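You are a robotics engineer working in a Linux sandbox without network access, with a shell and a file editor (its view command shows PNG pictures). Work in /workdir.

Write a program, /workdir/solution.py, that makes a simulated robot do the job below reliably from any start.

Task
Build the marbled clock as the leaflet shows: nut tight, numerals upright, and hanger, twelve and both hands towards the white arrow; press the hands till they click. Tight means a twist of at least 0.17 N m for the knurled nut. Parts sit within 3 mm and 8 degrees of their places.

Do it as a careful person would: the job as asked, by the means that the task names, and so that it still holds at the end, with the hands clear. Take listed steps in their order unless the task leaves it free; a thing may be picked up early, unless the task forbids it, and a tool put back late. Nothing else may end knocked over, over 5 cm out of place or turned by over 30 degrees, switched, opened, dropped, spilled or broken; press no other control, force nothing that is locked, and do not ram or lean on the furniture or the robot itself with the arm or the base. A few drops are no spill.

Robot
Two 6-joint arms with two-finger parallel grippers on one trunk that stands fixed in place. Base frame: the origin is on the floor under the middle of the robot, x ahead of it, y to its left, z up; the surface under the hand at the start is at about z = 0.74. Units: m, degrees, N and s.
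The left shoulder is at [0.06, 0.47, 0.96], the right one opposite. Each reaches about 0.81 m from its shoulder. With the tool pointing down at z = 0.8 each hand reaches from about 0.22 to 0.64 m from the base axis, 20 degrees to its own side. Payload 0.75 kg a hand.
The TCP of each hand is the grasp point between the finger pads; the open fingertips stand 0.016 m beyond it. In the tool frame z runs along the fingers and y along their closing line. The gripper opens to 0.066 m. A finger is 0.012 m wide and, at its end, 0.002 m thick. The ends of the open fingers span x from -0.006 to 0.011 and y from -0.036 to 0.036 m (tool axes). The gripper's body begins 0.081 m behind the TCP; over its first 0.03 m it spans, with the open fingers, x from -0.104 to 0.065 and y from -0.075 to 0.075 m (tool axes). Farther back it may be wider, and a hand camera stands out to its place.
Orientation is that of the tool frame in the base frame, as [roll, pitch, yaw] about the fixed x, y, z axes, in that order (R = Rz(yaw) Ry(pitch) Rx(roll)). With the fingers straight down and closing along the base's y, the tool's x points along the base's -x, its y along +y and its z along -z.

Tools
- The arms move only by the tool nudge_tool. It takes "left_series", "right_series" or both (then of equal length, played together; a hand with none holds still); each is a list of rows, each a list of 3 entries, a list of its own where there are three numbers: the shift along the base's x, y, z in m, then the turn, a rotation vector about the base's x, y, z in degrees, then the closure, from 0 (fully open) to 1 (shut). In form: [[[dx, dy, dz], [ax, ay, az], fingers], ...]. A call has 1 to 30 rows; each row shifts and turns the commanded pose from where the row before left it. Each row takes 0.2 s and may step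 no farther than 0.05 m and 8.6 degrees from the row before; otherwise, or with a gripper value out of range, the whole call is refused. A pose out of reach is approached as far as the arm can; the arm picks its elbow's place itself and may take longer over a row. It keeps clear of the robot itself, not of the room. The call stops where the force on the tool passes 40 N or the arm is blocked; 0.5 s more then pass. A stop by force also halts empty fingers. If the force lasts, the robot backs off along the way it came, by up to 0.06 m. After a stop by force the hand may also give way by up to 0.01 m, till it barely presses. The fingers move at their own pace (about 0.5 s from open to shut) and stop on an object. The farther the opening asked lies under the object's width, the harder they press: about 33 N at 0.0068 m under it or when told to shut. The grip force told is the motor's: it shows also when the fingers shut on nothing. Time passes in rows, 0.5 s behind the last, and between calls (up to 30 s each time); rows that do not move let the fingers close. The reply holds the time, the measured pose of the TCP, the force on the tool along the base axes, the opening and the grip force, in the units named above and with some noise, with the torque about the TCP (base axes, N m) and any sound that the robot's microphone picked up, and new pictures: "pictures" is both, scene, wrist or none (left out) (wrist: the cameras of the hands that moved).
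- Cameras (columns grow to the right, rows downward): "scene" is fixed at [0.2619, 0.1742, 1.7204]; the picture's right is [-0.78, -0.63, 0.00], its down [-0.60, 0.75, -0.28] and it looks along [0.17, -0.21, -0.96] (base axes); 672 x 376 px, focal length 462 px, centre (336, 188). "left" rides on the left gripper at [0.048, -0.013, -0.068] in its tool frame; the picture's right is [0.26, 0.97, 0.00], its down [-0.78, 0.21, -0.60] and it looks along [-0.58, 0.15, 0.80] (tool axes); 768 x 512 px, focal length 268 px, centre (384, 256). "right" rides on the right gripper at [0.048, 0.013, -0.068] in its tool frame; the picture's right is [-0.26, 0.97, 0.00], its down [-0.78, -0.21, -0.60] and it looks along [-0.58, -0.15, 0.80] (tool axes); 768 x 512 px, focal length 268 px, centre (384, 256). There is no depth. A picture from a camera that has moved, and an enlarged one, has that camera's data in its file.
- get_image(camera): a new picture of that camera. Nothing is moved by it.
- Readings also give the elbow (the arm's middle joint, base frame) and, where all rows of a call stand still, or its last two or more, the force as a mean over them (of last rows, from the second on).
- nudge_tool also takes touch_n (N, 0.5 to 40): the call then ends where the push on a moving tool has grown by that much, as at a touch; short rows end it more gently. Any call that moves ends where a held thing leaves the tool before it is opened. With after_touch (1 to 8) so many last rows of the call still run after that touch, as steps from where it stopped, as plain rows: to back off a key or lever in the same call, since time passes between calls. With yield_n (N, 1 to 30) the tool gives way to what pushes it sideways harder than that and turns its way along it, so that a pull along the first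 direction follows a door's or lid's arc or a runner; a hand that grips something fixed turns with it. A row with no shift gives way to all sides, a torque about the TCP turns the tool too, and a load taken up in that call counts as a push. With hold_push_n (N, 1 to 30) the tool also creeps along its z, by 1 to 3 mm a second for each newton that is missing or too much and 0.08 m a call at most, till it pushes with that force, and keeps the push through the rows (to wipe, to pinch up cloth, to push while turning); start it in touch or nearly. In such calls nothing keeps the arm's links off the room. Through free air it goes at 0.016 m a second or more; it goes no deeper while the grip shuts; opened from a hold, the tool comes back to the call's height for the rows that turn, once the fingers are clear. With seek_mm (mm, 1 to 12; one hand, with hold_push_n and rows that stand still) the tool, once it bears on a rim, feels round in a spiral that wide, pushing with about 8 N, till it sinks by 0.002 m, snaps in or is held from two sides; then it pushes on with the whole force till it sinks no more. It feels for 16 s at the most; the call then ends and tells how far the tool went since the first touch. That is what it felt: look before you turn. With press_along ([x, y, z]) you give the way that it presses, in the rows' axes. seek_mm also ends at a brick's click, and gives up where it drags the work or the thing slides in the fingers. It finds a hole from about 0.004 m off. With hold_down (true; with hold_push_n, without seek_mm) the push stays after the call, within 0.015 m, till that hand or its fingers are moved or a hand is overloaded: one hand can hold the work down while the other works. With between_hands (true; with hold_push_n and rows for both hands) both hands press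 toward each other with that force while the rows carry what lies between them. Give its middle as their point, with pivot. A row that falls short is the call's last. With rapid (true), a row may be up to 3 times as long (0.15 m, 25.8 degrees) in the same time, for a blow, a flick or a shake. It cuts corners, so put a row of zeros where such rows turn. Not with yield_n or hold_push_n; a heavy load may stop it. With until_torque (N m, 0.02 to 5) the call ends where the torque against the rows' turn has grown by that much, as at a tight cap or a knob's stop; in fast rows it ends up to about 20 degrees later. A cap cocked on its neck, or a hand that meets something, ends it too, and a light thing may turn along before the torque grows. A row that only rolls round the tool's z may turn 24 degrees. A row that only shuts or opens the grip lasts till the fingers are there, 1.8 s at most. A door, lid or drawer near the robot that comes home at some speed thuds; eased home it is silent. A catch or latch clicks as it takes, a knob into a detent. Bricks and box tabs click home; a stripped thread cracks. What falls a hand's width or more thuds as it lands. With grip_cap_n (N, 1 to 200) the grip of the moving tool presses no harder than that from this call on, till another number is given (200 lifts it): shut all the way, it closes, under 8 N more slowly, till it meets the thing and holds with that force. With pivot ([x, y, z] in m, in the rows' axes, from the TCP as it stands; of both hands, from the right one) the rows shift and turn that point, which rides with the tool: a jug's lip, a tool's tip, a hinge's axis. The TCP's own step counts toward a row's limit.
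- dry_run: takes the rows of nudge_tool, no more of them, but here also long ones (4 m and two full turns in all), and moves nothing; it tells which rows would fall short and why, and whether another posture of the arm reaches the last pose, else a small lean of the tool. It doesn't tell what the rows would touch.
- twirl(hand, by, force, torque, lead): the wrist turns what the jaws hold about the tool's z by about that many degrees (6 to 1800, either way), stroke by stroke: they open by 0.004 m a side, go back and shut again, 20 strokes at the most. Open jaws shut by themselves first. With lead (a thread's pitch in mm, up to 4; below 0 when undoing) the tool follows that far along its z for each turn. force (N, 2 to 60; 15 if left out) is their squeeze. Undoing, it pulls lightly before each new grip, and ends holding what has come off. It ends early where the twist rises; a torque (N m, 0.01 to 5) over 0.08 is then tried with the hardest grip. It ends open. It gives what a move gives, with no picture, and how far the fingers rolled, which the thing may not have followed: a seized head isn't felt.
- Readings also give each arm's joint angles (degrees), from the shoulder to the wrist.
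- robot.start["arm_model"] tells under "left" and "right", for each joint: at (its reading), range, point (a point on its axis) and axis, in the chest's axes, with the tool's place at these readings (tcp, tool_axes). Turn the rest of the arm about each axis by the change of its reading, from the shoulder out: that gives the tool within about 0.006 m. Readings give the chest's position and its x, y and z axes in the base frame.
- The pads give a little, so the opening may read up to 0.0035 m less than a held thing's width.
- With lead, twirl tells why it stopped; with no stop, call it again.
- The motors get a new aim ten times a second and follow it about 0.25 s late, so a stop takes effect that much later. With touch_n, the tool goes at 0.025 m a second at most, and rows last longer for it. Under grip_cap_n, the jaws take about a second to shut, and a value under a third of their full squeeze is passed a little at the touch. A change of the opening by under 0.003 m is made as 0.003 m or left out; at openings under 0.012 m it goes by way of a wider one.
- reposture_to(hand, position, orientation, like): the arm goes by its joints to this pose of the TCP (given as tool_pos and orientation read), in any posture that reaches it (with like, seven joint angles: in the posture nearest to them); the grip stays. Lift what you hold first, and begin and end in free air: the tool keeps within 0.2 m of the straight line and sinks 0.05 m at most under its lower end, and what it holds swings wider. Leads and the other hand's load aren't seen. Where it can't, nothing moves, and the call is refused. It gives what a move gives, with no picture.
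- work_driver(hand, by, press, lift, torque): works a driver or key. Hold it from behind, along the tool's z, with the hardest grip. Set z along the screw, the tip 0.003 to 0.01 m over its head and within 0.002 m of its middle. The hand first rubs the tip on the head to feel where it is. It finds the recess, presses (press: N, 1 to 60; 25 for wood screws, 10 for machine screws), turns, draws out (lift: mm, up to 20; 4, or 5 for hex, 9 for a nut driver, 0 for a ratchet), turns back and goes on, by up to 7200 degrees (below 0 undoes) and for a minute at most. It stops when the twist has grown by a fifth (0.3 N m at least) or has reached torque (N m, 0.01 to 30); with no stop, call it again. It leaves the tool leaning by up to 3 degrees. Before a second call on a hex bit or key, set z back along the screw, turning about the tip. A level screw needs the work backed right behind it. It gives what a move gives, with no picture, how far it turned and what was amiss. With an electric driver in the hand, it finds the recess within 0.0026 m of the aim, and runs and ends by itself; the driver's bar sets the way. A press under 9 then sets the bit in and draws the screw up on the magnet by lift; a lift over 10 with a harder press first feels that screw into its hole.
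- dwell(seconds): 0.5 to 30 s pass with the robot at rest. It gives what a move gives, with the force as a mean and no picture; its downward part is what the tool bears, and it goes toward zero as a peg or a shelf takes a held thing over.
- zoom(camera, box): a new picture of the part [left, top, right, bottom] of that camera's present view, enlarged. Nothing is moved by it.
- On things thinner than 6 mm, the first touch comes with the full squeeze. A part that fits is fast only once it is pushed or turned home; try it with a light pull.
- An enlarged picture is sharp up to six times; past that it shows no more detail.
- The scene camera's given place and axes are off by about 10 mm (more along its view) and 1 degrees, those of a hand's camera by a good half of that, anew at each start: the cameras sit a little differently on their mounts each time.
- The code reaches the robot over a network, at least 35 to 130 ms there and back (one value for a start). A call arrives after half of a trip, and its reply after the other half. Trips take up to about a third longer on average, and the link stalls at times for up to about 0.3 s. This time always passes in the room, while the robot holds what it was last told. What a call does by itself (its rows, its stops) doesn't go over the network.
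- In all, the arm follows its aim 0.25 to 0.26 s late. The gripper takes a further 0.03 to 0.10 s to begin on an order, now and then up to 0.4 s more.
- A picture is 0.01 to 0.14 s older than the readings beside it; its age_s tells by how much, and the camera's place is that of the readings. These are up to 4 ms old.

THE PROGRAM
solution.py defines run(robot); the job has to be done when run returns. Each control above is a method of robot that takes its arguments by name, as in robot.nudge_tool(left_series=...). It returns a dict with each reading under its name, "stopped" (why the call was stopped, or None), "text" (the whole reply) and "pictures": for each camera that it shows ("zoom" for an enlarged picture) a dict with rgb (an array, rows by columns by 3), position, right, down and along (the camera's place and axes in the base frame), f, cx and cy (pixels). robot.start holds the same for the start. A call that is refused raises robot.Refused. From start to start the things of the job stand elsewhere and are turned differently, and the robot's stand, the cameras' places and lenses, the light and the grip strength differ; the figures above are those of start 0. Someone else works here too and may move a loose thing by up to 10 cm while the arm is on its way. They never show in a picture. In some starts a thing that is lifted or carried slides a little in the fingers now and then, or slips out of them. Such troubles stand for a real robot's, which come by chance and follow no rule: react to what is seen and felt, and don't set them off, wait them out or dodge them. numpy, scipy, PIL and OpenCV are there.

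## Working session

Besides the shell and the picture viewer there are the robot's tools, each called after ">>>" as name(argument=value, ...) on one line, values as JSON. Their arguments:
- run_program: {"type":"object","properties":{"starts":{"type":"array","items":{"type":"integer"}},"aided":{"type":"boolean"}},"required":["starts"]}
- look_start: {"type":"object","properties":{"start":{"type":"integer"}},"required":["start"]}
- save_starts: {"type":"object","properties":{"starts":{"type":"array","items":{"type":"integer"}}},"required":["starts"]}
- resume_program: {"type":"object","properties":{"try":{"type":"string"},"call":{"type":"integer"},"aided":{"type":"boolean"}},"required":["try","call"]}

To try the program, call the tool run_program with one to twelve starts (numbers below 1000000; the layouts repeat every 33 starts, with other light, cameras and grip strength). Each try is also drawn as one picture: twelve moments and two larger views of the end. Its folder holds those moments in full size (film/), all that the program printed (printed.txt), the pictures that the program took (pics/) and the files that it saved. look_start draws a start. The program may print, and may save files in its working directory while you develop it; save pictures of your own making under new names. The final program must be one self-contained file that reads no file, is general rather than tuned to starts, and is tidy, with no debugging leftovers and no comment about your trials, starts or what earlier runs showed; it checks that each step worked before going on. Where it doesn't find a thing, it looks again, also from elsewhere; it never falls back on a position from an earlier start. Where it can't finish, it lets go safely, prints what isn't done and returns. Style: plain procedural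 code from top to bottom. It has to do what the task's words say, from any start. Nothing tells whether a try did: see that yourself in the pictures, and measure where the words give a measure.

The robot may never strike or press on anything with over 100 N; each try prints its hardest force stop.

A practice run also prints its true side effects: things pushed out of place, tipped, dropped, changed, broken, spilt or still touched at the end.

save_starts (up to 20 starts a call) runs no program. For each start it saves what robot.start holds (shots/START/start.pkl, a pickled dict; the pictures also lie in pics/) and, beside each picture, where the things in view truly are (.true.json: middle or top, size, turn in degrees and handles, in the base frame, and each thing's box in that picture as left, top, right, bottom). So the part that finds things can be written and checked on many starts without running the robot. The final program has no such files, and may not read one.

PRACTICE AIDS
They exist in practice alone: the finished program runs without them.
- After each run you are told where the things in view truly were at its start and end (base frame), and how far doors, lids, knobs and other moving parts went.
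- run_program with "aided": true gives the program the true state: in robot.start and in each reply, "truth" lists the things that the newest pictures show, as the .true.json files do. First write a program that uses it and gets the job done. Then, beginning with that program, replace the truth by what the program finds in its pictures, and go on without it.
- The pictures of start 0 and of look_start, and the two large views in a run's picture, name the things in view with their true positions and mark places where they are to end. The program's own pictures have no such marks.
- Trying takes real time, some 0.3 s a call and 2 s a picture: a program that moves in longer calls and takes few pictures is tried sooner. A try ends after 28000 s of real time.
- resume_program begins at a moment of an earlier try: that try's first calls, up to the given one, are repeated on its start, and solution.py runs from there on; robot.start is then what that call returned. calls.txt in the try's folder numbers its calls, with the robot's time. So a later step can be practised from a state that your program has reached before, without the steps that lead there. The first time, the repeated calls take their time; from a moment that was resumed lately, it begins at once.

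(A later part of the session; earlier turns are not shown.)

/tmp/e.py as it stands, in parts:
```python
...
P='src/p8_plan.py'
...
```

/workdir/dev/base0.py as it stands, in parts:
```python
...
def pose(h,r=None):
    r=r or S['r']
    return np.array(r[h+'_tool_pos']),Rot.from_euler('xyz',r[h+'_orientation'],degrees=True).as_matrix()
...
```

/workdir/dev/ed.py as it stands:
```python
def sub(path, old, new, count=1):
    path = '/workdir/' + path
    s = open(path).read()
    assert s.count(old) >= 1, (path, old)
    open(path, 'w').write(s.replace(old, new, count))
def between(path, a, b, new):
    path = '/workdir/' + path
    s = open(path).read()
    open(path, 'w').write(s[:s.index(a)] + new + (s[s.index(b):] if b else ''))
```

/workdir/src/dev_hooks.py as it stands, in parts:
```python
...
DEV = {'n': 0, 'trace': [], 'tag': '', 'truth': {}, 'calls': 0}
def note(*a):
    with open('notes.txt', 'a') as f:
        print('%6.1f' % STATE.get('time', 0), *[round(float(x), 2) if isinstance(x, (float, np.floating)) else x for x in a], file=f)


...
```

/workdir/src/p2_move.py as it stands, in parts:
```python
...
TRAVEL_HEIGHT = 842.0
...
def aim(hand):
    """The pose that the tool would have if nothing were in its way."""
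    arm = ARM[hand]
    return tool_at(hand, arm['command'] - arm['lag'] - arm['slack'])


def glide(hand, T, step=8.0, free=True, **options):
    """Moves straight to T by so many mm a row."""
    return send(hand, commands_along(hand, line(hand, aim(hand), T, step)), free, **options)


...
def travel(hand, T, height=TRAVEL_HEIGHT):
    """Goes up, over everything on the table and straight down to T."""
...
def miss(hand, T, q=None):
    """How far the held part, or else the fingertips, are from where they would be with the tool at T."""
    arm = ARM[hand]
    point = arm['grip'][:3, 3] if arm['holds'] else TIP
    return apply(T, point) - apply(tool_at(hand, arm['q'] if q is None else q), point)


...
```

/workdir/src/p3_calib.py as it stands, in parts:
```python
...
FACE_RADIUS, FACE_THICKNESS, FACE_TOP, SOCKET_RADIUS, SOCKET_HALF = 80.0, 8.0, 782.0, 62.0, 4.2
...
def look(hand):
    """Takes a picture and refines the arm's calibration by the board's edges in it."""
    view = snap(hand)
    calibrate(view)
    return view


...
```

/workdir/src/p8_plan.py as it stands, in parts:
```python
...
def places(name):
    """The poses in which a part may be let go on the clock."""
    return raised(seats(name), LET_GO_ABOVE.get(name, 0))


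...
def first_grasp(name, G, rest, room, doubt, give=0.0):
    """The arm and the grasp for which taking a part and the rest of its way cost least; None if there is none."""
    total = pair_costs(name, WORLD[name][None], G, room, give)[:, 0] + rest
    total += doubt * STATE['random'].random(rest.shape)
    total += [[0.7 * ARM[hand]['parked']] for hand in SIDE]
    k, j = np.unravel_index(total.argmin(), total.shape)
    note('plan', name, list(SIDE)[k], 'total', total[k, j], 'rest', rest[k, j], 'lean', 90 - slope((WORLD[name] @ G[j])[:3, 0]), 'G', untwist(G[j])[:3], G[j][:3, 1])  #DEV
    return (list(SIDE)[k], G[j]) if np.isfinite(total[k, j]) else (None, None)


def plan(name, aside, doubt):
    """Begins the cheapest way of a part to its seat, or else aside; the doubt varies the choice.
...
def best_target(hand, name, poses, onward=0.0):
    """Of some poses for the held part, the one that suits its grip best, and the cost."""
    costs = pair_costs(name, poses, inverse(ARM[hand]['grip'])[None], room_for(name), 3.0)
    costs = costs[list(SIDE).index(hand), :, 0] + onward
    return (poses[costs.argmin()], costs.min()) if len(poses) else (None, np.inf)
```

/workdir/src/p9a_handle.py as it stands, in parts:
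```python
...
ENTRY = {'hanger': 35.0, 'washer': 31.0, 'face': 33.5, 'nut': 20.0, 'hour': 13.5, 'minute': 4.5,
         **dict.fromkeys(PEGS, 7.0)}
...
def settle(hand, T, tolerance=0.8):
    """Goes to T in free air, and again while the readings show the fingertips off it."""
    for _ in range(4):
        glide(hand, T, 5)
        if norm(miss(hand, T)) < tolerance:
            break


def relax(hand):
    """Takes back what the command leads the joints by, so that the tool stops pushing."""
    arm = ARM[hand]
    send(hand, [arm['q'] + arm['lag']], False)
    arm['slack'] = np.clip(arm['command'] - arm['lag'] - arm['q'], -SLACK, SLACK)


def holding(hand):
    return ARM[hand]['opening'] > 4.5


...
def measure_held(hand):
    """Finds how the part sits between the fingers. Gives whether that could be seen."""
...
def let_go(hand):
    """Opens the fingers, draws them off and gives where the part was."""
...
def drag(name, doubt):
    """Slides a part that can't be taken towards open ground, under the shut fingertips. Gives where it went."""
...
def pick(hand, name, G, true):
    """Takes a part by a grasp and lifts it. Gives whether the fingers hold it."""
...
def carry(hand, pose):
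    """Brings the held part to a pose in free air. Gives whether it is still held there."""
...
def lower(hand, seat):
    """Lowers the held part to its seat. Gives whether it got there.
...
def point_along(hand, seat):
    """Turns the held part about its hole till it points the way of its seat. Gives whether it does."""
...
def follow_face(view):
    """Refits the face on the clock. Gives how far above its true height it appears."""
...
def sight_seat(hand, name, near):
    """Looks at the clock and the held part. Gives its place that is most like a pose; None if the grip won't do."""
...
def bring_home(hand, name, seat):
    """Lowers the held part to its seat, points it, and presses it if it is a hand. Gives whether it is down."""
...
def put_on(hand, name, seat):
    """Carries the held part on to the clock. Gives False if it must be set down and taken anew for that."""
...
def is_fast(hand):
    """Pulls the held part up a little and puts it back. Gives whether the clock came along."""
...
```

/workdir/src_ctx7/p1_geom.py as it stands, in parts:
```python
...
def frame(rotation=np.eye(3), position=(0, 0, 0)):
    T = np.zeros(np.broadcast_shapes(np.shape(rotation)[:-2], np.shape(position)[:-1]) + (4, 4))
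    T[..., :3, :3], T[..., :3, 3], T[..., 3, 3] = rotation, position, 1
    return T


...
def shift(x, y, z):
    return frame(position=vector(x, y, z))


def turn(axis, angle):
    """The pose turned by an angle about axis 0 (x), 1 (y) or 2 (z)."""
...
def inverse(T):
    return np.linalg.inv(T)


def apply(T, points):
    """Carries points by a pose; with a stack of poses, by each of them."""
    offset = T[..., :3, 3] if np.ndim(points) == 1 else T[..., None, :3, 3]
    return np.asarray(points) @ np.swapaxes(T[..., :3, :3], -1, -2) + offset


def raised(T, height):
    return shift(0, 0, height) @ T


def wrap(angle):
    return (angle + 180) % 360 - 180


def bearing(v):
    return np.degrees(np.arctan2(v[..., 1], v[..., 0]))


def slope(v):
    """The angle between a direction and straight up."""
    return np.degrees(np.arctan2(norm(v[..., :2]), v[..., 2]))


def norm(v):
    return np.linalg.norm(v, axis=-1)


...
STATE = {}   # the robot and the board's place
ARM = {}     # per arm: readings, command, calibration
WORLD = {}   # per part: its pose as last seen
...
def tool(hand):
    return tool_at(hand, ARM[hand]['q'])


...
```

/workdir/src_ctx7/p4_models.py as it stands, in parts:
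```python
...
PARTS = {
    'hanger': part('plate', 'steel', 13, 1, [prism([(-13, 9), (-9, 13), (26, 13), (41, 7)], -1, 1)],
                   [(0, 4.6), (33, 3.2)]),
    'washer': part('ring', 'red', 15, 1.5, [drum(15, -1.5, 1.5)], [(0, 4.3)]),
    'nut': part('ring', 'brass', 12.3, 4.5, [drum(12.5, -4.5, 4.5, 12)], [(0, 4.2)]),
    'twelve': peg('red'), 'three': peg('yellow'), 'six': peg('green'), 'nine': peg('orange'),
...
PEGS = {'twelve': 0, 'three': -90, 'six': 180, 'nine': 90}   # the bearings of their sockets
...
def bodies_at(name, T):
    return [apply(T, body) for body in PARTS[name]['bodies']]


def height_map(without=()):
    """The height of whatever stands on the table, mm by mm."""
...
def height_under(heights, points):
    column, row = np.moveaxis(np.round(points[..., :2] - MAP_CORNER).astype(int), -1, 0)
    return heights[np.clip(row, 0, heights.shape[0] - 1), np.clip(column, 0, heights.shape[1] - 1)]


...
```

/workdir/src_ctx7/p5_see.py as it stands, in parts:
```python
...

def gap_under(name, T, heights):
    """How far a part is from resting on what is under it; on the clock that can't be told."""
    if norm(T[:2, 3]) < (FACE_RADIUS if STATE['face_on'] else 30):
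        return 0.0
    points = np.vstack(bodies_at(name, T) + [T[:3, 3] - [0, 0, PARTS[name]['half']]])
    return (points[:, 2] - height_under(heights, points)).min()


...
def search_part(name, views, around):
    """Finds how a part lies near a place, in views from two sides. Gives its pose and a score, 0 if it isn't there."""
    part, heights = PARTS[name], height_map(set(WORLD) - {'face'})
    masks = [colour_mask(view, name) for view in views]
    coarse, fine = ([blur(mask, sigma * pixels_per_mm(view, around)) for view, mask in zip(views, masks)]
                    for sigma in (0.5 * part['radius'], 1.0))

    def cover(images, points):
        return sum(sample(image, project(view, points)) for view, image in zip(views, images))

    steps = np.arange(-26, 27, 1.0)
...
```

```bash
cd /workdir && cat src/p9a_handle.py
```

```text
# ---------------------------------------------------------------- taking and putting

# How far over its seat a part meets the opening that takes it.
ENTRY = {'hanger': 35.0, 'washer': 31.0, 'face': 33.5, 'nut': 20.0, 'hour': 13.5, 'minute': 4.5,
         **dict.fromkeys(PEGS, 7.0)}
FINE = (1.5, 1.0, 0.7, 0.5)
WRIST = np.array([0, 0, 0, 1, 1, 0])


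def backed(T, distance):
    """The tool's pose drawn back, half upward and half along the fingers."""
    way = np.array([0, 0, 1]) - T[:3, 2]
    return shift(*way / norm(way) * distance) @ T


def settle(hand, T, tolerance=0.8):
    """Goes to T in free air, and again while the readings show the fingertips off it."""
    for _ in range(4):
        glide(hand, T, 5)
        if norm(miss(hand, T)) < tolerance:
            break


def relax(hand):
    """Takes back what the command leads the joints by, so that the tool stops pushing."""
    arm = ARM[hand]
    send(hand, [arm['q'] + arm['lag']], False)
    arm['slack'] = np.clip(arm['command'] - arm['lag'] - arm['q'], -SLACK, SLACK)


def holding(hand):
    return ARM[hand]['opening'] > 4.5


def look_again(hand, name):
    """Finds a part from just over the place where it was seen. None if it no longer lies there."""
    view = look(hand)
    if name == 'face':
        return fit_face(view, WORLD[name], [3, 3, 1, 1, 1, 3])
    views, spread = [zoom_on(hand, np.vstack(bodies_at(name, WORLD[name])))], [3, 3, 1, 1.5, 1.5, 4]
    rough, outline_share = fit_part(name, views, WORLD[name], spread, (4, 2.5, 1.5), [colour_mask(views[0], name)])
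    T, share = max((fit_part(name, views, WORLD[name], spread, FINE, start=start) for start in (rough, WORLD[name])),
                   key=lambda fit: fit[1])
    note('again', name, untwist(inverse(WORLD[name]) @ T), outline_share, share)  #DEV
    return T if share + 0.5 * outline_share > 0.6 else None


def measure_held(hand):
    """Finds how the part sits between the fingers. Gives whether that could be seen."""
    arm = ARM[hand]
    name = arm['holds']
    DEV['tag'] = 'held_' + name  #DEV
    if name == 'face':
        T = fit_face(snap(hand), tool(hand) @ arm['grip'], [3, 3, 3, 4, 4, 3])
    else:
        views = [zoom_on(hand, apply(tool(hand) @ arm['grip'], 1.15 * np.vstack(PARTS[name]['bodies'])))]
        guess, closing = tool(hand) @ arm['grip'], tool(hand)[:3, 1]
        across = np.cross(closing, guess[:3, 2]) / norm(np.cross(closing, guess[:3, 2]))
        axes, spread = frame(np.c_[across, closing, np.cross(across, closing)]), [2.5, 0.5, 2.5, 1.5, 8, 10]
        rough, _ = fit_part(name, views, guess, spread, (5, 4, 2.5, 1.5), [colour_mask(views[0], name)], axes)
        T, share = max((fit_part(name, views, guess, spread, FINE, None, axes, start) for start in (rough, guess)),
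                       key=lambda fit: fit[1])
        T, match = read_numeral(name, views, T) if name in PEGS else (T, 1.0)
        note('held', name, untwist(inverse(guess) @ T), 'outline', _, 'share', share, 'match', match, 'opening', arm['opening'])  #DEV
        T = T if share > 0.4 and match > 0.8 else None
    if T is not None:
        arm['grip'] = inverse(tool(hand)) @ T
    return T is not None


def let_go(hand):
    """Opens the fingers, draws them off and gives where the part was."""
    arm = ARM[hand]
    place = (tool(hand) @ arm['grip'])[:3, 3]
    relax(hand)
    set_opening(hand, widths(arm['holds'])[1], False)
    way = raised if arm['holds'] == 'face' else backed
    arm['holds'] = None
    glide(hand, way(tool(hand), 10), 3, False)
    glide(hand, raised(aim(hand), 20))
    return place


def approach(hand, name, G):
    """Brings the open fingers near a grasp and looks at the part again. Gives its pose, None if it has gone."""
    use(hand)
    ARM[hand]['asked'] = widths(name)[1]
    travel(hand, backed(WORLD[name] @ G, 28))
    DEV['tag'] = 'pick_' + name  #DEV
    P = look_again(hand, name)
    del WORLD[name]
    return P


def drag(name, doubt):
    """Slides a part that can't be taken towards open ground, under the shut fingertips. Gives where it went."""
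    place = apply(WORLD[name], PARTS[name]['core'])
    hand, G, way = plan_drag(name, doubt)
    P = approach(hand, name, G) if hand else WORLD.pop(name)
    if hand is None or P is None:
        return place
    set_opening(hand, 0, grip_cap_n=200)
    settle(hand, raised(P @ G, 6))
    glide(hand, raised(P @ G, -5), 2, False)
    note('drag', name, way, 'height', -miss(hand, P @ G)[2], ARM[hand]['force'])  #DEV
    glide(hand, shift(*way) @ aim(hand), 3, False)
    glide(hand, raised(aim(hand), 25), 4)
    board_may_have_slid(2.0)
    return place + 0.7 * way


def take_hold(hand, name, G, true=True):
    """Shuts the fingers on a part. Gives whether they hold it; for a true grasp, by the width that it has there."""
    arm = ARM[hand]
    P = approach(hand, name, G)
    if P is None:
        return False
    T = P @ G
    if name == 'face':
        settle(hand, raised(T, 7))
        trim(hand, raised(T, 7), 0.4)
    else:
        settle(hand, backed(T, 14), 1.2)
        settle(hand, backed(T, 5))
    glide(hand, T, 2, False)
    grip = inverse(tool(hand)) @ P
    arm.update(holds=name, grip=frame(inverse(G)[:3, :3], [grip[0, 3], inverse(G)[1, 3], grip[2, 3]]))
    m = miss(hand, T)  #DEV
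    set_opening(hand, 0, False, grip_cap_n=10 if name == 'washer' else 200)
    note('picked', name, 'miss', m, 'opening', arm['opening'], 'q', arm['q'])  #DEV
    if not holding(hand) or true and arm['opening'] < 0.6 * widths(name)[0]:
        let_go(hand)
    return arm['holds'] is not None


def pick(hand, name, G, true):
    """Takes a part by a grasp and lifts it. Gives whether the fingers hold it."""
    if take_hold(hand, name, G, true):
        glide(hand, raised(aim(hand), 8), 2, False)
        glide(hand, raised(aim(hand), 24), 5)
        if holding(hand):
            return True
        let_go(hand)
    return False


def carry(hand, pose):
    """Brings the held part to a pose in free air. Gives whether it is still held there."""
    arm = ARM[hand]
    height = TRAVEL_HEIGHT + 30 * (PARTS[arm['holds']]['kind'] == 'pointer')
    for _ in range(3):
        if not travel(hand, pose @ inverse(arm['grip']), height)['stopped'] or not holding(hand):
            break
    return holding(hand)


def set_down(hand, pose, measured):
    """Lowers the held part till it touches the board at a pose."""
    arm = ARM[hand]
    if not carry(hand, raised(pose, 22)):
        return
    look(hand)
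    planned = arm['grip']
    if measured and measure_held(hand) and best_target(hand, arm['holds'], pose[None])[1] == np.inf:
        arm['grip'] = planned
    T = pose @ inverse(arm['grip'])
    settle(hand, raised(T, 6), 1.5)
    glide(hand, raised(T, -1.5), 2, False)


def lower(hand, seat):
    """Lowers the held part to its seat. Gives whether it got there.

    The arm pushes it down lightly, while the wrist keeps it over the seat and, where it is held up,
    slides it round in a widening spiral, pulling as hard as the friction needs.
    """
    arm = ARM[hand]
    name, point, T = arm['holds'], arm['grip'][:3, 3], seat @ inverse(arm['grip'])
    error = miss(hand, T)
    wanted = lowest = -error[2]
    stuck, pull = 0, 0.5
    while holding(hand) and stuck < 30:
        height, radius = -error[2], 0.3 + 0.08 * stuck
        if height < min(1 + 0.6 * stuck, 3.4):
            return True
        wanted = max(min(wanted, height - 3 - stuck / 10), -3 - stuck / 10)
        q = joints_for(hand, raised(T, wanted))
        q[3:5] += (arm['q'] - joints_for(hand, raised(T, wanted if stuck else height)))[3:5]
        q[5] += 2.5 * np.sin(stuck) * (name in PEGS and stuck > 3)
        path = [q + wrist_bend(hand, error)]
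        if stuck:
            push = vector(0, 0, 0.6 * (wanted - height))
            path = [q + wrist_bend(hand, error + radius * way) + WRIST * yield_for(hand, point, push + pull * way)
                    for way in turn(2, 120 * stuck + np.array([0, 40, 80]))[:, :3, 0]]
        send(hand, commands_along(hand, path), wanted > ENTRY[name] + 2 and not stuck)
        slid, error = norm((miss(hand, T) - error)[:2]), miss(hand, T)
        note('lower', stuck, 'wanted', wanted, 'height', -error[2], 'off', -error[:2], 'pull', pull, 'F', arm['force'])  #DEV
        pull = np.clip(pull + 0.3 * (1.73 * radius - slid) * (stuck > 0), 0, 2.5)
        stuck, lowest = (0, -error[2]) if -error[2] < lowest - 1.3 else (stuck + 1, lowest)
    return False


def point_along(hand, seat):
    """Turns the held part about its hole till it points the way of its seat. Gives whether it does."""
    for _ in range(4):
        relax(hand)
        if not measure_held(hand):
            return False
        T = tool(hand) @ ARM[hand]['grip']
        error = wrap(bearing(seat[:3, 0]) - bearing(T[:3, 0]))
        note('point', error, T[:3, 3], slope(T[:3, 2]))  #DEV
        if abs(error) < 1.5:
            break
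        glide(hand, shift(*T[:3, 3]) @ turn(2, error) @ shift(*-T[:3, 3]) @ aim(hand), 2, False)
    return abs(error) < 3


def follow_face(view):
    """Refits the face on the clock. Gives how far above its true height it appears."""
    T = fit_face(view, WORLD['face'], [1.5, 1.5, 1, 0.3, 0.3, 3])
    if T is None:
        return 0.0
    WORLD['face'] = shift(*T[:2, 3], FACE_TOP) @ turn(2, bearing(T[:3, 0]))
    return T[2, 3] - FACE_TOP


def sight_seat(hand, name, near):
    """Looks at the clock and the held part. Gives its place that is most like a pose; None if the grip won't do."""
    DEV['tag'] = 'over_' + name  #DEV
    view = look(hand)
    offset = follow_face(view) if STATE['face_on'] else 0.0
    if not measure_held(hand):
        return None
    seat, cost = best_target(hand, name, places(name), 10 * abs(places(name) - near)[:, :3, :3].max((1, 2)))
    return raised(seat, offset) if np.isfinite(cost) else None


def bring_home(hand, name, seat):
    """Lowers the held part to its seat, points it, and presses it if it is a hand. Gives whether it is down."""
    kind = PARTS[name]['kind']
    down = lower(hand, seat)
    if down and kind not in ('ring', 'peg') and point_along(hand, seat) and kind == 'pointer':
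        press(hand)
    board_may_have_slid(1.0)
    return down


def put_on(hand, name, seat):
    """Carries the held part on to the clock. Gives False if it must be set down and taken anew for that."""
    arm = ARM[hand]
    ahead = (seat @ inverse(arm['grip']))[:2, 0]
    for _ in range(3):
        if carry(hand, shift(*ahead * -27 * (name in PEGS), ENTRY[name] + 14) @ seat):
            seat = sight_seat(hand, name, seat)
        if seat is None or not holding(hand):
            break
        settle(hand, raised(seat, ENTRY[name] + 9) @ inverse(arm['grip']), 2.0)
        if bring_home(hand, name, seat) or not holding(hand):
            return True
        relax(hand)
        glide(hand, raised(tool(hand), miss(hand, seat @ inverse(arm['grip']))[2] + ENTRY[name] + 10), 3, False)
    return not holding(hand)


def move(name, aside, doubt):
    """Takes a part and puts it on its seat, or down again where it can be taken better. Gives where it was let go."""
    origin = STATE['origin'] = WORLD[name]
    hand, G, true, S, onward = plan(name, aside, doubt)
    if hand is None:
        return drag(name, doubt)
    if not pick(hand, name, G, true):
        return apply(origin, PARTS[name]['core'])
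    measured = true and measure_held(hand)
    grip = ARM[hand]['grip']
    seat, direct = best_target(hand, name, places(name))
    stage, staged = best_target(hand, name, S, onward)
    note('targets', name, 'direct', direct, 'staged', staged, measured)  #DEV
    if aside or not measured or direct >= staged or not put_on(hand, name, seat):
        ARM[hand]['grip'] = grip
        set_down(hand, stage if np.isfinite(staged) else origin, measured)
    return let_go(hand)


def is_fast(hand):
    """Pulls the held part up a little and puts it back. Gives whether the clock came along."""
    start = aim(hand)
    glide(hand, raised(start, 7), 2, False)
    T = fit_face(snap(hand), raised(WORLD['face'], 3), [1.5, 1.5, 4, 2, 2, 3])
    glide(hand, start, 2, False)
    note('fast', None if T is None else untwist(T))  #DEV
    return T is not None and T[2, 3] > FACE_TOP + 2.5


def reseat(name, doubt):
    """Brings home a part that is on the shaft already, without taking it off. Gives where it is."""
    pose = STATE['origin'] = WORLD[name]
    hand, G = first_grasp(name, *grasps(name), room_for(name), doubt)
    note('reseat', name, hand, untwist(pose))  #DEV
    if hand and take_hold(hand, name, G):
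        if PARTS[name]['kind'] == 'pointer' and name not in STATE['clicked'] and is_fast(hand):
            STATE['clicked'].add(name)
        seat = sight_seat(hand, name, pose)
        if seat is not None:
            bring_home(hand, name, seat)
        let_go(hand)
    return pose[:3, 3]
```

```bash
cd /workdir && cat src/p9b_job.py src/dev_hooks.py exp/common.py build.sh dev/brief.py
```

```text
# ---------------------------------------------------------------- the nut and the hands

def swing_for_nut():
    """The arm, and its grasps from the start to the end of the widest easy stroke about the shaft."""
    headings, leans = np.arange(0, -540, -15.0), np.array([-35, -25, -15, 0, 15, 25, 35])
    rise = 5 * np.sin(np.radians(leans))
    G = pinch(vector(rise, 0, abs(rise) - 1.7), 0, leans)
    poses = shift(*WORLD['face'][:2, 3], NUT_SEATED) @ turn(2, headings)
    possible = np.isfinite(pair_costs('nut', poses, G, room_for('nut')))
    choices = []
    for hand, clear in zip(SIDE, possible):
        cost = np.where(clear, effort(hand, poses[:, None] @ G), np.inf)
        cost[1:] += np.where(abs(np.diff(joints_for(hand, poses[:, None] @ G), axis=0)).max(-1) < 45, 0, np.inf)
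        choices += [(cost[k:k + steps + 1, j].max() + 24 / steps + abs(leans[j]) / 30, hand, headings[k], steps, j)
                    for k in range(24) for steps in (3, 4, 6, 8, 10) for j in range(len(leans))]
    cost, hand, heading, steps, j = min(choices)
    note('swing', cost, hand, heading, steps, leans[j])  #DEV
    return hand, turn(2, heading) @ G[j], 15 * steps


def about_shaft(G, angle):
    """The tool's pose for a grasp of the nut, turned clockwise by an angle."""
    return shift(*WORLD['face'][:2, 3], NUT_SEATED) @ turn(2, -angle) @ G


def swing(hand, G, start, end, free):
    """Turns the tool about the shaft. Gives the twist that resists at the end."""
    path = joints_for(hand, about_shaft(G, np.linspace(start, end, int(abs(end - start) / 8) + 2)[1:]))
    reply = send(hand, commands_along(hand, path), free)
    axis = ARM[hand]['read'][:3, 2]
    return np.dot(reply[hand + '_torque'], axis) / axis[2]


def straighten_face(hand, G):
    """Looks whether the face has wandered, and turns it back under the open fingertips; the hanger follows it."""
    for _ in range(3):
        glide(hand, about_shaft(raised(G, 32), 0))
        follow_face(look(hand))
        error = bearing(WORLD['face'][:3, 0]) - CREEP
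        if DEV.get('watch'): note('straighten', error, *[truth(n)[1] for n in ('face', 'movement', 'hanger')])  #DEV
        if abs(error) < 2:
            return
        start = max(0, -error)
        settle(hand, about_shaft(raised(G, 3), start), 1.2)
        glide(hand, about_shaft(raised(G, -8), start), 2, False)
        swing(hand, raised(G, -8), start, start + error, False)
        glide(hand, raised(aim(hand), 12), 3, False)


def tighten_nut():
    """Screws the nut down stroke by stroke till its twist has risen twice to TIGHT. Gives whether it has."""
    hand, G, sweep = swing_for_nut()
    arm = ARM[hand]
    use(hand)
    arm['asked'] = widths('nut')[1]
    travel(hand, about_shaft(raised(G, 30), 0))
    DEV['tag'] = 'screw'  #DEV
    G = raised(G, follow_face(look(hand)))
    idle, turned, risen, above = [], 0, 0, min(WORLD['nut'][2, 3] - NUT_SEATED, 5.5)
    while risen < 2 and turned < 8 * 360:
        if not risen and (above - turned / 360 < 1.5 or turned % 600 < sweep):
            straighten_face(hand, G)
        grasp = raised(G, max(0.7, above - turned / 400))
        settle(hand, about_shaft(grasp, 0))
        set_opening(hand, 0, False, grip_cap_n=200)
        if not 19 < arm['opening'] < 27:
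            break
        angles, twists, rises = [0], [], [0]
        while angles[-1] < sweep and rises[-1] < TIGHT:
            angles.append(min(angles[-1] + (5 if rises[-1] > 0.08 or risen else 15), sweep))
            twists.append(swing(hand, grasp, angles[-2], angles[-1], False))
            friction = [np.interp(angles[-1], *stroke) for stroke in idle[-5:]] or [0.2]
            rises.append(twists[-1] - np.median(friction))
        note('stroke', turned, 'twists', np.array(twists), 'rise', rises[-1], 'tips', fingertips(tool(hand)), 'opening', arm['opening'])  #DEV
        risen = risen + 1 if rises[-1] >= TIGHT or np.median(rises) > 0.8 * TIGHT else 0
        if np.median(rises) < 0.1:
            idle.append((angles[1:], twists))
        turned += angles[-1]
        relax(hand)
        set_opening(hand, widths('nut')[1], False)
        swing(hand, raised(grasp, 2), angles[-1], 0, True)
    set_opening(hand, widths('nut')[1], False)
    glide(hand, raised(aim(hand), 30))
    board_may_have_slid(2.0)
    return risen == 2


def press(hand):
    """Presses the held hand down its shaft, harder and harder, till it clicks; the wrist is kept from giving way."""
    arm = ARM[hand]
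    name = arm['holds']
    start, drift = arm['q'], np.zeros(6)
    for force in (6, 9, 12, 15, 19, 23, 28, 34, 40):
        if name in STATE['clicked'] or not holding(hand):
            break
        lead = yield_for(hand, arm['grip'][:3, 3], np.array([0, 0, -force]))
        if send(hand, [start + arm['lag'] + lead + np.clip(3 * lead, -SLACK, SLACK) - drift], False)['stopped']:
            break
        drift[3:] += 0.8 * (arm['q'] - start)[3:]
        note('press', force, untwist(tool(hand) @ arm['grip']), arm['force'], arm['q'] - start, arm['opening'])  #DEV


# ---------------------------------------------------------------- the job

TIGHT = 0.25
STEPS = {'hanger': 'hanger on the shaft', 'washer': 'washer on the shaft', 'face': 'face on the shaft',
         'nut': 'nut on and tight', **{name: f'numeral {name} in its socket' for name in PEGS},
         'hour': 'hour hand pressed on', 'minute': 'minute hand pressed on'}
PART_NAMES = ('face', 'hanger', 'washer', 'twelve', 'six', 'three', 'nine', 'nut', 'minute', 'hour')


def seated(name):
    """Whether a part was last seen on its seat; a hand must have clicked."""
    seat, T, kind = seats(name)[0], WORLD[name], PARTS[name]['kind']
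    aside, above = norm(T[:2, 3] - seat[:2, 3]), T[2, 3] - seat[2, 3]
    error = untwist(inverse(seat) @ T)[3:]
    if kind == 'ring':
        return aside < 2.5 and above < 3 and abs(slope(T[:3, 2]) - 90) > 83
    if kind == 'peg':
        return aside < 4 and abs(above) < 2.5 and norm(error) < 7
    if kind == 'pointer':
        return name in STATE['clicked'] and aside < 2.5 and norm(error) < 7
    if kind == 'plate':   # the parts over it will press it flat
        return aside < 2.5 and above < 8 and norm(error[:2]) < 12 and abs(error[2]) < 3
    return aside < 2.5 and abs(above) < 3 and norm(error[:2]) < 5 and abs(error[2]) < 3


def on_shaft(name):
    """Whether a part was last seen threaded on the shaft and about level, or has clicked on to it."""
    T = WORLD[name]
    tilt = slope(T[:3, 2])
    level = tilt < 20 or tilt > 160 and PARTS[name]['kind'] == 'ring'
    return name in STATE['clicked'] or name not in PEGS and level and norm(T[:2, 3] - seats(name)[0][:2, 3]) < 8


def check_seat(name):
    """Looks at a part's seat from two sides and enters the part if it is found there."""
    DEV['tag'] = 'check_' + name  #DEV
    if name == 'face':
        return inspect_face(np.array([0, 0, FACE_TOP]))
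    seat = WORLD[name] = seats(name)[0]
    hand, poses = viewpoints(seat[:3, 3], 855, (-45, 45))
    use(hand)
    ARM[hand]['asked'] = WIDEST
    views, offsets = [], []
    for T in poses:
        travel(hand, T)
        view = look(hand)
        offsets.append(follow_face(view) if STATE['face_on'] else 0.0)
        views.append(zoom_on(hand, apply(seat, 1.3 * np.vstack(PARTS[name]['bodies']))))
    del WORLD[name]
    seat = seats(name)[0]
    yaws = (0, -7, 7) if PARTS[name]['kind'] in ('plate', 'pointer') else (0,)
    heights, play = ((0,), 0.3) if name == 'hanger' else ((0, 3, 6, -3, -6), 2)
    spread = [1.5, 1.5, play, play, play, 6]
    T, share = max((fit_part(name, views, raised(seat, z) @ turn(2, yaw), spread, (2.5,) + FINE)
                    for z in heights for yaw in yaws), key=lambda fit: fit[1])
    T, match = read_numeral(name, views, T) if name in PEGS else (T, 1.0)
    note('check', name, untwist(inverse(seat) @ T), 'share', share, 'match', match, 'offsets', np.array(offsets))  #DEV
    if share > (0.3 if name == 'hanger' else 0.5) and match > 0.8:
        WORLD[name] = raised(T, -np.mean(offsets))


def bring(name, done=seated, aside=False):
    """Moves a part, finding it anew each time, until it lies as wanted. Gives whether it does."""
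    STATE['handling'], place = name, None
    for attempt in range(13):
        if name not in WORLD and not find([name], place):
            return False
        if done(name) or attempt == 12:
            return done(name)
        place = reseat(name, attempt / 3) if on_shaft(name) and not aside else move(name, aside, attempt / 3)
        if norm((place - seats(name)[0][:3, 3])[:2]) < 8:
            check_seat(name)
        if name not in WORLD:
            inspect(name, place)


def out_of_the_way(name):
    """Whether a loose part can still be taken once the face is on."""
    return norm(WORLD[name][:2, 3]) > 112 and norm(np.vstack(bodies_at(name, WORLD[name]))[:, :2]).min() > 88


def fit_face_on():
    """Clears the loose parts from where the face will be and puts it on."""
    loose = PART_NAMES[3:]
    forget_moved(loose)
    if not all(bring(name, out_of_the_way, aside=True) for name in loose) or not bring('face'):
        return False
    WORLD['face'] = shift(*WORLD['face'][:2, 3], FACE_TOP) @ turn(2, bearing(WORLD['face'][:3, 0]))
    STATE['face_on'] = True
    return True


def screw_nut_down():
    """Tightens the nut and looks whether it has come down on the face."""
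    for _ in range(3):
        tight = tighten_nut()
        check_seat('nut')
        if tight and 'nut' in WORLD and WORLD['nut'][2, 3] < NUT_SEATED + 2:
            return True
        if not bring('nut'):
            break
    return False


def fit(name):
    """Does the leaflet's step for a part. Gives whether it has worked."""
    if name == 'face':
        return fit_face_on()
    return bring(name) and (name != 'nut' or screw_nut_down())


def withdraw():
    """Puts back whatever is still held and takes both arms away from the clock."""
    for hand, arm in ARM.items():
        if arm['holds']:
            if norm(STATE['origin'][:2, 3]) > 10:
                set_down(hand, STATE['origin'], False)
            let_go(hand)
    for hand in SIDE:
        park(hand)


def run(robot):
    robot = Counted(robot)  #DEV
    to_do = list(STEPS)
    try:
        if not (wake_up(robot) and calibrate_arm('left') and calibrate_arm('right')):
            print('The lesson board was not found.')
        else:
            find(PART_NAMES)
            checkpoint('found')  #DEV
            while to_do and fit(to_do[0]):
                done_step(to_do[0], True)  #DEV
                to_do.pop(0)
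            if to_do: done_step(to_do[0], False)  #DEV
    except robot.Refused as refusal:
        print('The robot refused a move:', refusal)
    withdraw()
    finish()  #DEV
    if to_do:
        print('Not done:', ', '.join(STEPS[name] for name in to_do) + '.')
    elif abs(bearing(WORLD['face'][:3, 0])) > 8:
        print('Not done: the parts are on, but the twelve does not point the way of the arrow.')
    else:
        print('The clock is built.')


# ---- development hooks (not in the final program)
np.set_printoptions(precision=2, suppress=True, linewidth=200)
DEV = {'n': 0, 'trace': [], 'tag': '', 'truth': {}, 'calls': 0}


def note(*a):
    with open('notes.txt', 'a') as f:
        print('%6.1f' % STATE.get('time', 0), *[round(float(x), 2) if isinstance(x, (float, np.floating)) else x for x in a], file=f)


def trace(kind, hand, reply, *more):
    arm = ARM[hand]
    DEV['trace'].append((kind, hand, reply['time'], arm['q'].copy(), arm['command'].copy(), arm['slack'].copy(), arm['force'], reply.get(hand + '_torque'), arm['opening'], more))
    extra = [l for l in reply['text'].split('\n') if not l.startswith(('time', 'left', 'right', 'chest', 'stops so far'))]
    if reply['stopped'] or extra:
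        note('REPLY', hand, reply['stopped'], extra)


def snapshot():
    return {'STATE': {k: v for k, v in STATE.items() if k != 'robot'}, 'ARM': ARM, 'WORLD': WORLD, 'truth': DEV['truth']}


def keep(view, reply):
    DEV['n'] += 1
    view['n'], view['tag'] = DEV['n'], DEV['tag']
    for t in reply.get('truth') or []:
        DEV['truth'][t['name']] = t
    ok, jpg = cv2.imencode('.png', view['rgb'][..., ::-1].astype(np.uint8))
    d = {k: v for k, v in view.items() if k not in ('rgb', 'hidden')}
    pickle.dump({'view': d, 'png': jpg, **snapshot()}, open('v%03d.pkl' % DEV['n'], 'wb'))
    note('pic', DEV['n'], view['hand'], DEV['tag'])


def finish():
    pickle.dump({'trace': DEV['trace'], **snapshot()}, open('end.pkl', 'wb'))


class Counted:
    def __init__(self, robot):
        self.robot, self.start, self.Refused = robot, robot.start, robot.Refused

    def __getattr__(self, name):
        def call(**k):
            DEV['calls'] += 1
            return getattr(self.robot, name)(**k)
        return call


def checkpoint(name):
    pickle.dump({'calls': DEV['calls'], 'n': DEV['n'], **snapshot()}, open('cp_%s.pkl' % name, 'wb'))
    note('CHECKPOINT', name, 'call', DEV['calls'])


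def restore(robot, path):
    d = pickle.load(open(path, 'rb'))
    STATE.update(d['STATE'], robot=Counted(robot)); ARM.update(d['ARM']); WORLD.update(d['WORLD'])
    DEV.update(calls=d['calls'], truth=d['truth'])


NAMES = {'hanger': 'clock hanger', 'washer': 'rubber washer', 'face': 'marbled clock face', 'nut': 'knurled nut', 'hour': 'hour hand', 'minute': 'minute hand',
         'twelve': 'numeral twelve peg', 'three': 'numeral three peg', 'six': 'numeral six peg', 'nine': 'numeral nine peg', 'movement': 'clock movement'}
BACK = {'hanger': 14, 'hour': 12, 'minute': 21}


def start_number():
    import os
    return int(os.getcwd().split('start')[-1].split('_')[0])


def truth(name):
    """reference point (hole/hub, mid height), yaw, tilt in the board frame"""
    ns = {}
    exec(open('/workdir/dev/layouts.py').read(), ns)
    c = ns['layout'](start_number())[1]
    t = DEV['truth'][NAMES[name]]
    yaw = wrap(t['yaw'] + 90)
    p = np.array(t['centre']) * 1000 - [*c, 0] - BACK.get(name, 0) * turn(2, yaw)[:3, 0]
    return p, yaw, t['tilt']


def centre(name):
    ns = {}
    exec(open('/workdir/dev/layouts.py').read(), ns)
    return np.array(DEV['truth'][NAMES[name]]['centre']) * 1000 - [*ns['layout'](start_number())[1], 0]




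def get_ready(name):
    while True:
        if name not in WORLD:
            find([name])
        hand, G, true, S, onward = plan(name, False, 0.3)
        if pick(hand, name, G):
            break
    measure_held(hand)
    seat, direct = best_target(hand, name, places(name))
    entry = ENTRY[name]
    ahead = (seat @ inverse(ARM[hand]['grip']))[:2, 0]
    carry(hand, shift(*ahead * -27 * (name in PEGS), entry + 10) @ seat)
    view = look(hand)
    offset = follow_face(view) if STATE['face_on'] else 0.0
    measure_held(hand)
    seat, cost = best_target(hand, name, places(name), abs(places(name) - seat)[:, :3, :3].max((1, 2)) * 10)
    return hand, raised(seat, offset), entry


def done_step(name, ok):
    note('STEP', name, ok, *[(n, *truth(n)) for n in ('movement', 'hanger', 'face', name) if NAMES.get(n) in DEV['truth']])
    if ok:
        checkpoint(name)
#!/bin/bash
# usage: build.sh [experiment.py]   -> solution.py (development build)
cd /workdir
cat src/p[0-9]*.py src/dev_hooks.py $1 > solution.py
python3 -c "import ast;ast.parse(open('/workdir/solution.py').read())"
import glob,re,sys
for d in sorted(glob.glob('/workdir/runs/%s_*'%sys.argv[1]),key=lambda d:int(d.split('start')[1])):
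    out=[];yaw='';n=0
    for l in open(d+'/notes.txt'):
        w=l.split()
        if len(w)<2: continue
        if w[1]=='picked': out.append('P' + ('!' if float(w[w.index('opening')+1])<4.5 else ''))
        if w[1]=='drag': out.append('D')
        if w[1]=='reseat': out.append('R')
        if w[1]=='HEARD': out.append('*' if w[-1]=='True' else '*z')
        if w[1]=='again' and float(w[-1])+0.5*float(w[-2])<=0.6: out.append('?')
        if w[1]=='REPLY' and 'left the tool' in l: out.append('^')
        elif w[1]=='REPLY' and 'None' not in l[:30]: out.append('#')
        elif w[1]=='REPLY' and 'thud' in l: out.append('T')
        if w[1]=='pic' and w[-1].startswith('over_'): out.append('o')
        if w[1]=='lower':
            if out[-1].isdigit(): out[-1]=str(max(int(out[-1]),int(w[2])))
            else: out.append(w[2])
        if w[1]=='STEP':
            out.append(':'+w[2][:3]+(' ' if w[3]=='True' else 'FAIL '))
            y=re.findall(r"\('(hanger|face)', array\([^)]*\), ([-\d.]+)", l.replace('np.float64(',''))
            yaw='/'.join('%d'%float(v) for n,v in y[:2])
    print(d.split('start')[1], ''.join(out), yaw)
```

```bash
cd /workdir && cp -r src src_ctx8 && cat dev/ed.py && cat > /tmp/e1.py <<'EOF'
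import sys; sys.path.insert(0,'/workdir/dev')
from ed import *
sub('src/p8_plan.py', "'rest', rest[k, j], ", "")

# pointing
between('src/p9a_handle.py', 'def point_along(hand, seat):', 'def follow_face(view):', '''def point_along(hand, seat):
    """Turns the held part about its hole till it points the way of its seat. Gives whether it does."""
    arm = ARM[hand]
    for attempt in range(4):
        relax(hand)
        if not attempt or PARTS[arm['holds']]['kind'] != 'pointer':   # the flats of a hub don't slip
            measure_held(hand)
        T = tool(hand) @ arm['grip']
        error = wrap(bearing(seat[:3, 0]) - bearing(T[:3, 0]))
        note('point', error, T[:3, 3], slope(T[:3, 2]))  #DEV
        if abs(error) < 1.5:
            break
        glide(hand, shift(*T[:3, 3]) @ turn(2, error) @ shift(*-T[:3, 3]) @ aim(hand), 2, False)
    return abs(error) < 4


''')

# under the face
sub('src/p5_see.py', '''def gap_under(name, T, heights):
    """How far a part is from resting on what is under it; on the clock that can't be told."""
    if norm(T[:2, 3]) < (FACE_RADIUS if STATE['face_on'] else 30):
        return 0.0
    points = np.vstack(bodies_at(name, T) + [T[:3, 3] - [0, 0, PARTS[name]['half']]])
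    return (points[:, 2] - height_under(heights, points)).min()
''', '''def under_face(name, T):
    """Whether some of a small part lies under the face."""
    if name == 'face' or 'face' not in WORLD:
        return False
    corners = np.vstack(bodies_at(name, T)) - WORLD['face'][:3, 3]
    return norm(corners[:, :2]).min() < FACE_RADIUS + 2 and corners[:, 2].min() < -14


def gap_under(name, T, heights):
    """How far a part is from resting on what is under it; on the clock and on the face that can't be told."""
    on_face = 'face' in WORLD and norm((T - WORLD['face'])[:2, 3]) < FACE_RADIUS and not under_face(name, T)
    if on_face or norm(T[:2, 3]) < 30:
        return 0.0
    points = np.vstack(bodies_at(name, T) + [T[:3, 3] - [0, 0, PARTS[name]['half']]])
    return (points[:, 2] - height_under(heights, points)).min()
''')
sub('src/p5_see.py', "height_map(set(WORLD) - {'face'})", "height_map(WORLD)")

between('src/p9a_handle.py', 'def carry(hand, pose):', 'def lower(hand, seat):', '''def carry(hand, pose):
    """Brings the held part to a pose in free air. Gives whether it is there and still held."""
    arm = ARM[hand]
    height = TRAVEL_HEIGHT + 30 * (PARTS[arm['holds']]['kind'] == 'pointer')
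    for _ in range(3):
        stopped = travel(hand, pose @ inverse(arm['grip']), height)['stopped']
        if not (stopped and 'left the tool' in stopped and holding(hand)):
            break
    return holding(hand) and not stopped


def set_down(hand, pose, measured):
    """Lowers the held part till it touches the board at a pose. Gives whether it has got there."""
    arm = ARM[hand]
    if not carry(hand, raised(pose, 22)):
        return False
    look(hand)
    planned = arm['grip']
    if measured and measure_held(hand) and best_target(hand, arm['holds'], pose[None])[1] == np.inf:
        arm['grip'] = planned
    T = pose @ inverse(arm['grip'])
    settle(hand, raised(T, 6), 1.5)
    glide(hand, raised(T, -1.5), 2, False)
    return True


''')
between('src/p9a_handle.py', 'def put_on(hand, name, seat):', 'def is_fast(hand):', '''def put_on(hand, name, seat):
    """Carries the held part on to the clock. Gives False if it must be set down and taken anew for that."""
    arm = ARM[hand]
    ahead = (seat @ inverse(arm['grip']))[:2, 0]
    for _ in range(3):
        over = carry(hand, shift(*ahead * -27 * (name in PEGS), ENTRY[name] + 14) @ seat)
        seat = sight_seat(hand, name, seat) if over else None
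        if seat is None:
            break
        settle(hand, raised(seat, ENTRY[name] + 9) @ inverse(arm['grip']), 2.0)
        if bring_home(hand, name, seat) or not holding(hand):
            return True
        relax(hand)
        glide(hand, raised(tool(hand), miss(hand, seat @ inverse(arm['grip']))[2] + ENTRY[name] + 10), 3, False)
    return not holding(hand)


def put_back(hand):
    """Sets the held part down where it was taken."""
    arm = ARM[hand]
    if holding(hand):
        arm['grip'] = arm['first_grip']
        set_down(hand, arm['origin'], False)


def move(name, aside, doubt):
    """Takes a part and puts it on its seat, or down again where it can be taken better. Gives where it was let go."""
    origin = WORLD[name]
    hand, G, true, S, onward = plan(name, aside, doubt)
    if hand is None or under_face(name, origin):
        return drag(name, doubt)
    if not pick(hand, name, G, true):
        return apply(origin, PARTS[name]['core'])
    arm = ARM[hand]
    measured = true and measure_held(hand)
    seat, direct = best_target(hand, name, places(name))
    stage, staged = best_target(hand, name, S, onward)
    note('targets', name, 'direct', direct, 'staged', staged, measured)  #DEV
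    grip = arm['grip']
    if aside or not measured or direct >= staged or not put_on(hand, name, seat):
        arm['grip'] = grip
        if staged == np.inf:
            arm['grip'], measured = arm['first_grip'], False
            stage, staged = best_target(hand, name, S, onward)
        if staged == np.inf or not set_down(hand, stage, measured):
            put_back(hand)
    return let_go(hand)


''')
sub('src/p9a_handle.py', '''    grip = inverse(tool(hand)) @ P
    arm.update(holds=name, grip=frame(inverse(G)[:3, :3], [grip[0, 3], inverse(G)[1, 3], grip[2, 3]]))
''', '''    x, _, z = apply(inverse(tool(hand)), P[:3, 3])
    grip = frame(inverse(G)[:3, :3], [x, inverse(G)[1, 3], z])
    arm.update(holds=name, origin=P, grip=grip, first_grip=grip)
''')
sub('src/p9a_handle.py', "    pose = STATE['origin'] = WORLD[name]\n", "    pose = WORLD[name]\n")
sub('src/p9b_job.py', '''            if norm(STATE['origin'][:2, 3]) > 10:
                set_down(hand, STATE['origin'], False)
''', '''            if norm(arm['origin'][:2, 3]) > 10:
                put_back(hand)
''')
EOF
python3 /tmp/e1.py && grep -h "REPLY" runs/04[0-3]*/notes.txt | grep -v "None" | sed 's/^ *[0-9.]* //' | cut -c1-170 | sed 's/[0-9.]\+/N/g' | sort | uniq -c | sort -rn | head -20
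```

```text
def sub(path, old, new, count=1):
    path = '/workdir/' + path
    s = open(path).read()
    assert s.count(old) >= 1, (path, old)
    open(path, 'w').write(s.replace(old, new, count))
def between(path, a, b, new):
    path = '/workdir/' + path
    s = open(path).read()
    open(path, 'w').write(s[:s.index(a)] + new + (s[s.index(b):] if b else ''))
      9 REPLY left stopped in row N (left hand): the held thing left the tool; the commanded pose is now the measured one ['stopped in row N (left hand): the held thing left the 
      8 REPLY left stopped in row N (left hand): the force on the tool passed its limit at N N (the readings are from after the stop); the commanded pose is now the measured one
      4 REPLY right stopped in row N (right hand): the force on the tool passed its limit at N N (the readings are from after the stop); the commanded pose is now the measured o
      4 REPLY left stopped in row N (left hand): the force on the tool passed its limit at N N (the readings are from after the stop); the commanded pose is now the measured on
      1 REPLY right stopped in row N (right hand): the held thing left the tool; the commanded pose is now the measured one ['stopped in row N (right hand): the held thing left t
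      1 REPLY right stopped in row N (right hand): the held thing left the tool; the commanded pose is now the measured one ['stopped in row N (right hand): the held thing left
```

```bash
cd /workdir && grep -h "stroke" runs/043_start21/notes.txt | cut -c1-230 | tail -32; grep -h "stroke" runs/043_start8/notes.txt | cut -c1-230 | tail -5
```

```text
 455.7 stroke 0 twists [0.16 0.1  0.08 0.09 0.11 0.12 0.14 0.11 0.12 0.13] rise -0.07 tips [  1.01  -0.2  789.47] opening 24.0
 473.4 stroke 150 twists [0.09 0.16 0.07 0.09 0.12 0.12 0.06 0.1  0.1  0.11] rise -0.02 tips [  0.06   0.79 788.31] opening 23.2
 493.5 stroke 300 twists [0.1  0.11 0.14 0.11 0.11 0.12 0.15 0.12 0.13 0.12] rise -0.0 tips [  0.54   0.65 786.81] opening 22.5
 513.1 stroke 450 twists [0.07 0.16 0.15 0.07 0.08 0.09 0.1  0.11 0.08 0.06] rise -0.06 tips [  0.28  -0.2  788.74] opening 24.0
 535.6 stroke 600 twists [0.09 0.11 0.09 0.06 0.12 0.12 0.08 0.09 0.09 0.13] rise 0.02 tips [  1.06  -0.58 788.35] opening 23.8
 555.9 stroke 750 twists [0.07 0.15 0.1  0.13 0.1  0.08 0.05 0.13 0.07 0.14] rise 0.02 tips [ -0.17   0.44 786.84] opening 22.5
 573.5 stroke 900 twists [0.1  0.13 0.14 0.11 0.07 0.12 0.1  0.04 0.06 0.09] rise -0.03 tips [  0.17   0.29 787.37] opening 23.8
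 594.5 stroke 1050 twists [0.06 0.1  0.09 0.08 0.19 0.04 0.11 0.1  0.15 0.09 0.09] rise -0.03 tips [ -0.13   0.29 786.57] opening 23.8
 615.9 stroke 1200 twists [0.1  0.1  0.09 0.08 0.07 0.15 0.13 0.1  0.09 0.06] rise -0.03 tips [  0.23   0.07 786.45] opening 22.5
 634.5 stroke 1350 twists [0.1  0.15 0.11 0.06 0.04 0.12 0.09 0.06 0.1  0.07] rise -0.03 tips [  0.3    0.71 785.6 ] opening 23.8
 656.2 stroke 1500 twists [0.13 0.07 0.13 0.09 0.09 0.17 0.16 0.11 0.1  0.12] rise 0.03 tips [  0.65   0.54 786.28] opening 24.0
 679.3 stroke 1650 twists [0.18 0.1  0.08 0.1  0.16 0.1  0.14 0.14 0.09 0.1  0.06] rise -0.03 tips [  0.72   0.27 785.27] opening 22.5
 701.9 stroke 1800 twists [0.08 0.08 0.17 0.07 0.09 0.08 0.1  0.07 0.07 0.12] rise 0.05 tips [  0.43   0.19 785.17] opening 23.5
 742.3 stroke 1950 twists [0.14 0.16 0.17 0.09 0.08 0.11 0.06 0.06 0.08 0.08] rise 0.01 tips [  1.21  -0.34 786.07] opening 24.0
 759.6 stroke 2100 twists [0.09 0.09 0.16 0.14 0.32 0.47] rise 0.38 tips [  0.36   0.13 784.98] opening 22.5
 773.4 stroke 2180 twists [0.26 0.24 0.28 0.14 0.17 0.16 0.39] rise 0.28 tips [  0.82  -1.6  785.25] opening 22.5
 825.5 stroke 0 twists [0.23 0.13 0.44 0.47] rise 0.27 tips [ -0.25  -3.65 787.7 ] opening 23.5
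 857.0 stroke 50 twists [ 0.28  0.27  0.27  0.17  0.09  0.07  0.24  0.37  0.46  0.33  0.37  0.18  0.23  0.19  0.12  0.36  0.48  0.41  0.35  0.1   0.15  0.19  0.05 -0.04  0.2   0.2   0.16  0.21  0.21  0.18] rise -0.29 tips [-12.6  
 876.6 stroke 200 twists [ 0.22  0.22  0.23  0.08 -0.02  0.11  0.09  0.12  0.13  0.14  0.12] rise -0.2 tips [ 12.77  11.46 787.51] opening 0.0
 897.9 stroke 350 twists [ 0.27  0.09  0.43  0.32  0.1   0.31 -0.1   0.11  0.08  0.09  0.08] rise -0.1 tips [ 14.33   9.62 787.49] opening 0.0
 923.2 stroke 500 twists [0.4  0.25 0.13 0.45 0.39 0.23 0.02 0.32 0.34 0.37 0.26 0.11 0.22 0.35] rise 0.2 tips [  2.    -0.08 786.94] opening 23.8
 960.5 stroke 650 twists [0.5  0.43 0.43] rise 0.27 tips [  0.58   4.04 785.42] opening 24.0
 991.4 stroke 675 twists [0.13 0.43 0.4  0.34 0.28 0.22 0.17 0.19 0.13 0.16 0.39 0.4  0.42 0.37 0.09 0.11 0.   0.19 0.17 0.18 0.2  0.17 0.22 0.2  0.11 0.19 0.09 0.16 0.09 0.18] rise 0.01 tips [ -8.82 -12.02 784.37] opening 0.0
1017.7 stroke 825 twists [ 0.47  0.33  0.4   0.24  0.04  0.42  0.4   0.33  0.08 -0.01  0.04  0.19  0.17  0.16] rise -0.02 tips [ -9.73 -10.78 783.86] opening 0.0
1042.3 stroke 975 twists [ 0.43  0.27  0.32  0.11 -0.15  0.07  0.16  0.15  0.08  0.12  0.15] rise -0.01 tips [ 15.3   11.06 787.04] opening 0.0
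1067.0 stroke 1125 twists [0.4  0.26 0.12 0.33 0.19 0.19 0.25 0.01 0.06 0.04 0.13 0.15] rise -0.01 tips [ 13.7    2.52 793.  ] opening 0.0
1092.2 stroke 1275 twists [ 0.35  0.26  0.12  0.41  0.24  0.08  0.31  0.   -0.06  0.26  0.25  0.15  0.23] rise 0.07 tips [-13.93  -2.96 782.96] opening 0.0
1114.2 stroke 1425 twists [0.51 0.51 0.43 0.37 0.36 0.29 0.25 0.32 0.24 0.47 0.45] rise 0.37 tips [  3.14  -0.04 782.08] opening 23.0
1134.2 stroke 1500 twists [0.33 0.29 0.09 0.07 0.38 0.44 0.36 0.36 0.37 0.28 0.31 0.24 0.03 0.16 0.5 ] rise 0.42 tips [  4.36   2.47 782.13] opening 22.5
 822.8 stroke 1650 twists [0.09 0.18 0.1  0.19 0.23 0.17 0.12 0.07 0.09 0.1  0.15 0.11] rise -0.01 tips [ -0.8    0.23 785.86] opening 22.1
 845.0 stroke 1800 twists [0.17 0.16 0.07 0.09 0.15 0.08 0.08 0.14 0.1  0.1 ] rise -0.02 tips [ -0.69   0.15 785.34] opening 23.7
 889.2 stroke 1950 twists [0.17 0.13 0.18 0.13 0.15 0.1  0.1  0.08 0.11 0.12] rise 0.0 tips [ -0.38   0.11 783.85] opening 23.7
 909.7 stroke 2100 twists [0.11 0.16 0.14 0.16 0.13 0.27 0.34] rise 0.26 tips [ -0.64  -1.56 786.95] opening 22.1
 921.3 stroke 2195 twists [0.22 0.3  0.33 0.4 ] rise 0.28 tips [  1.05  -1.03 786.32] opening 22.3
```

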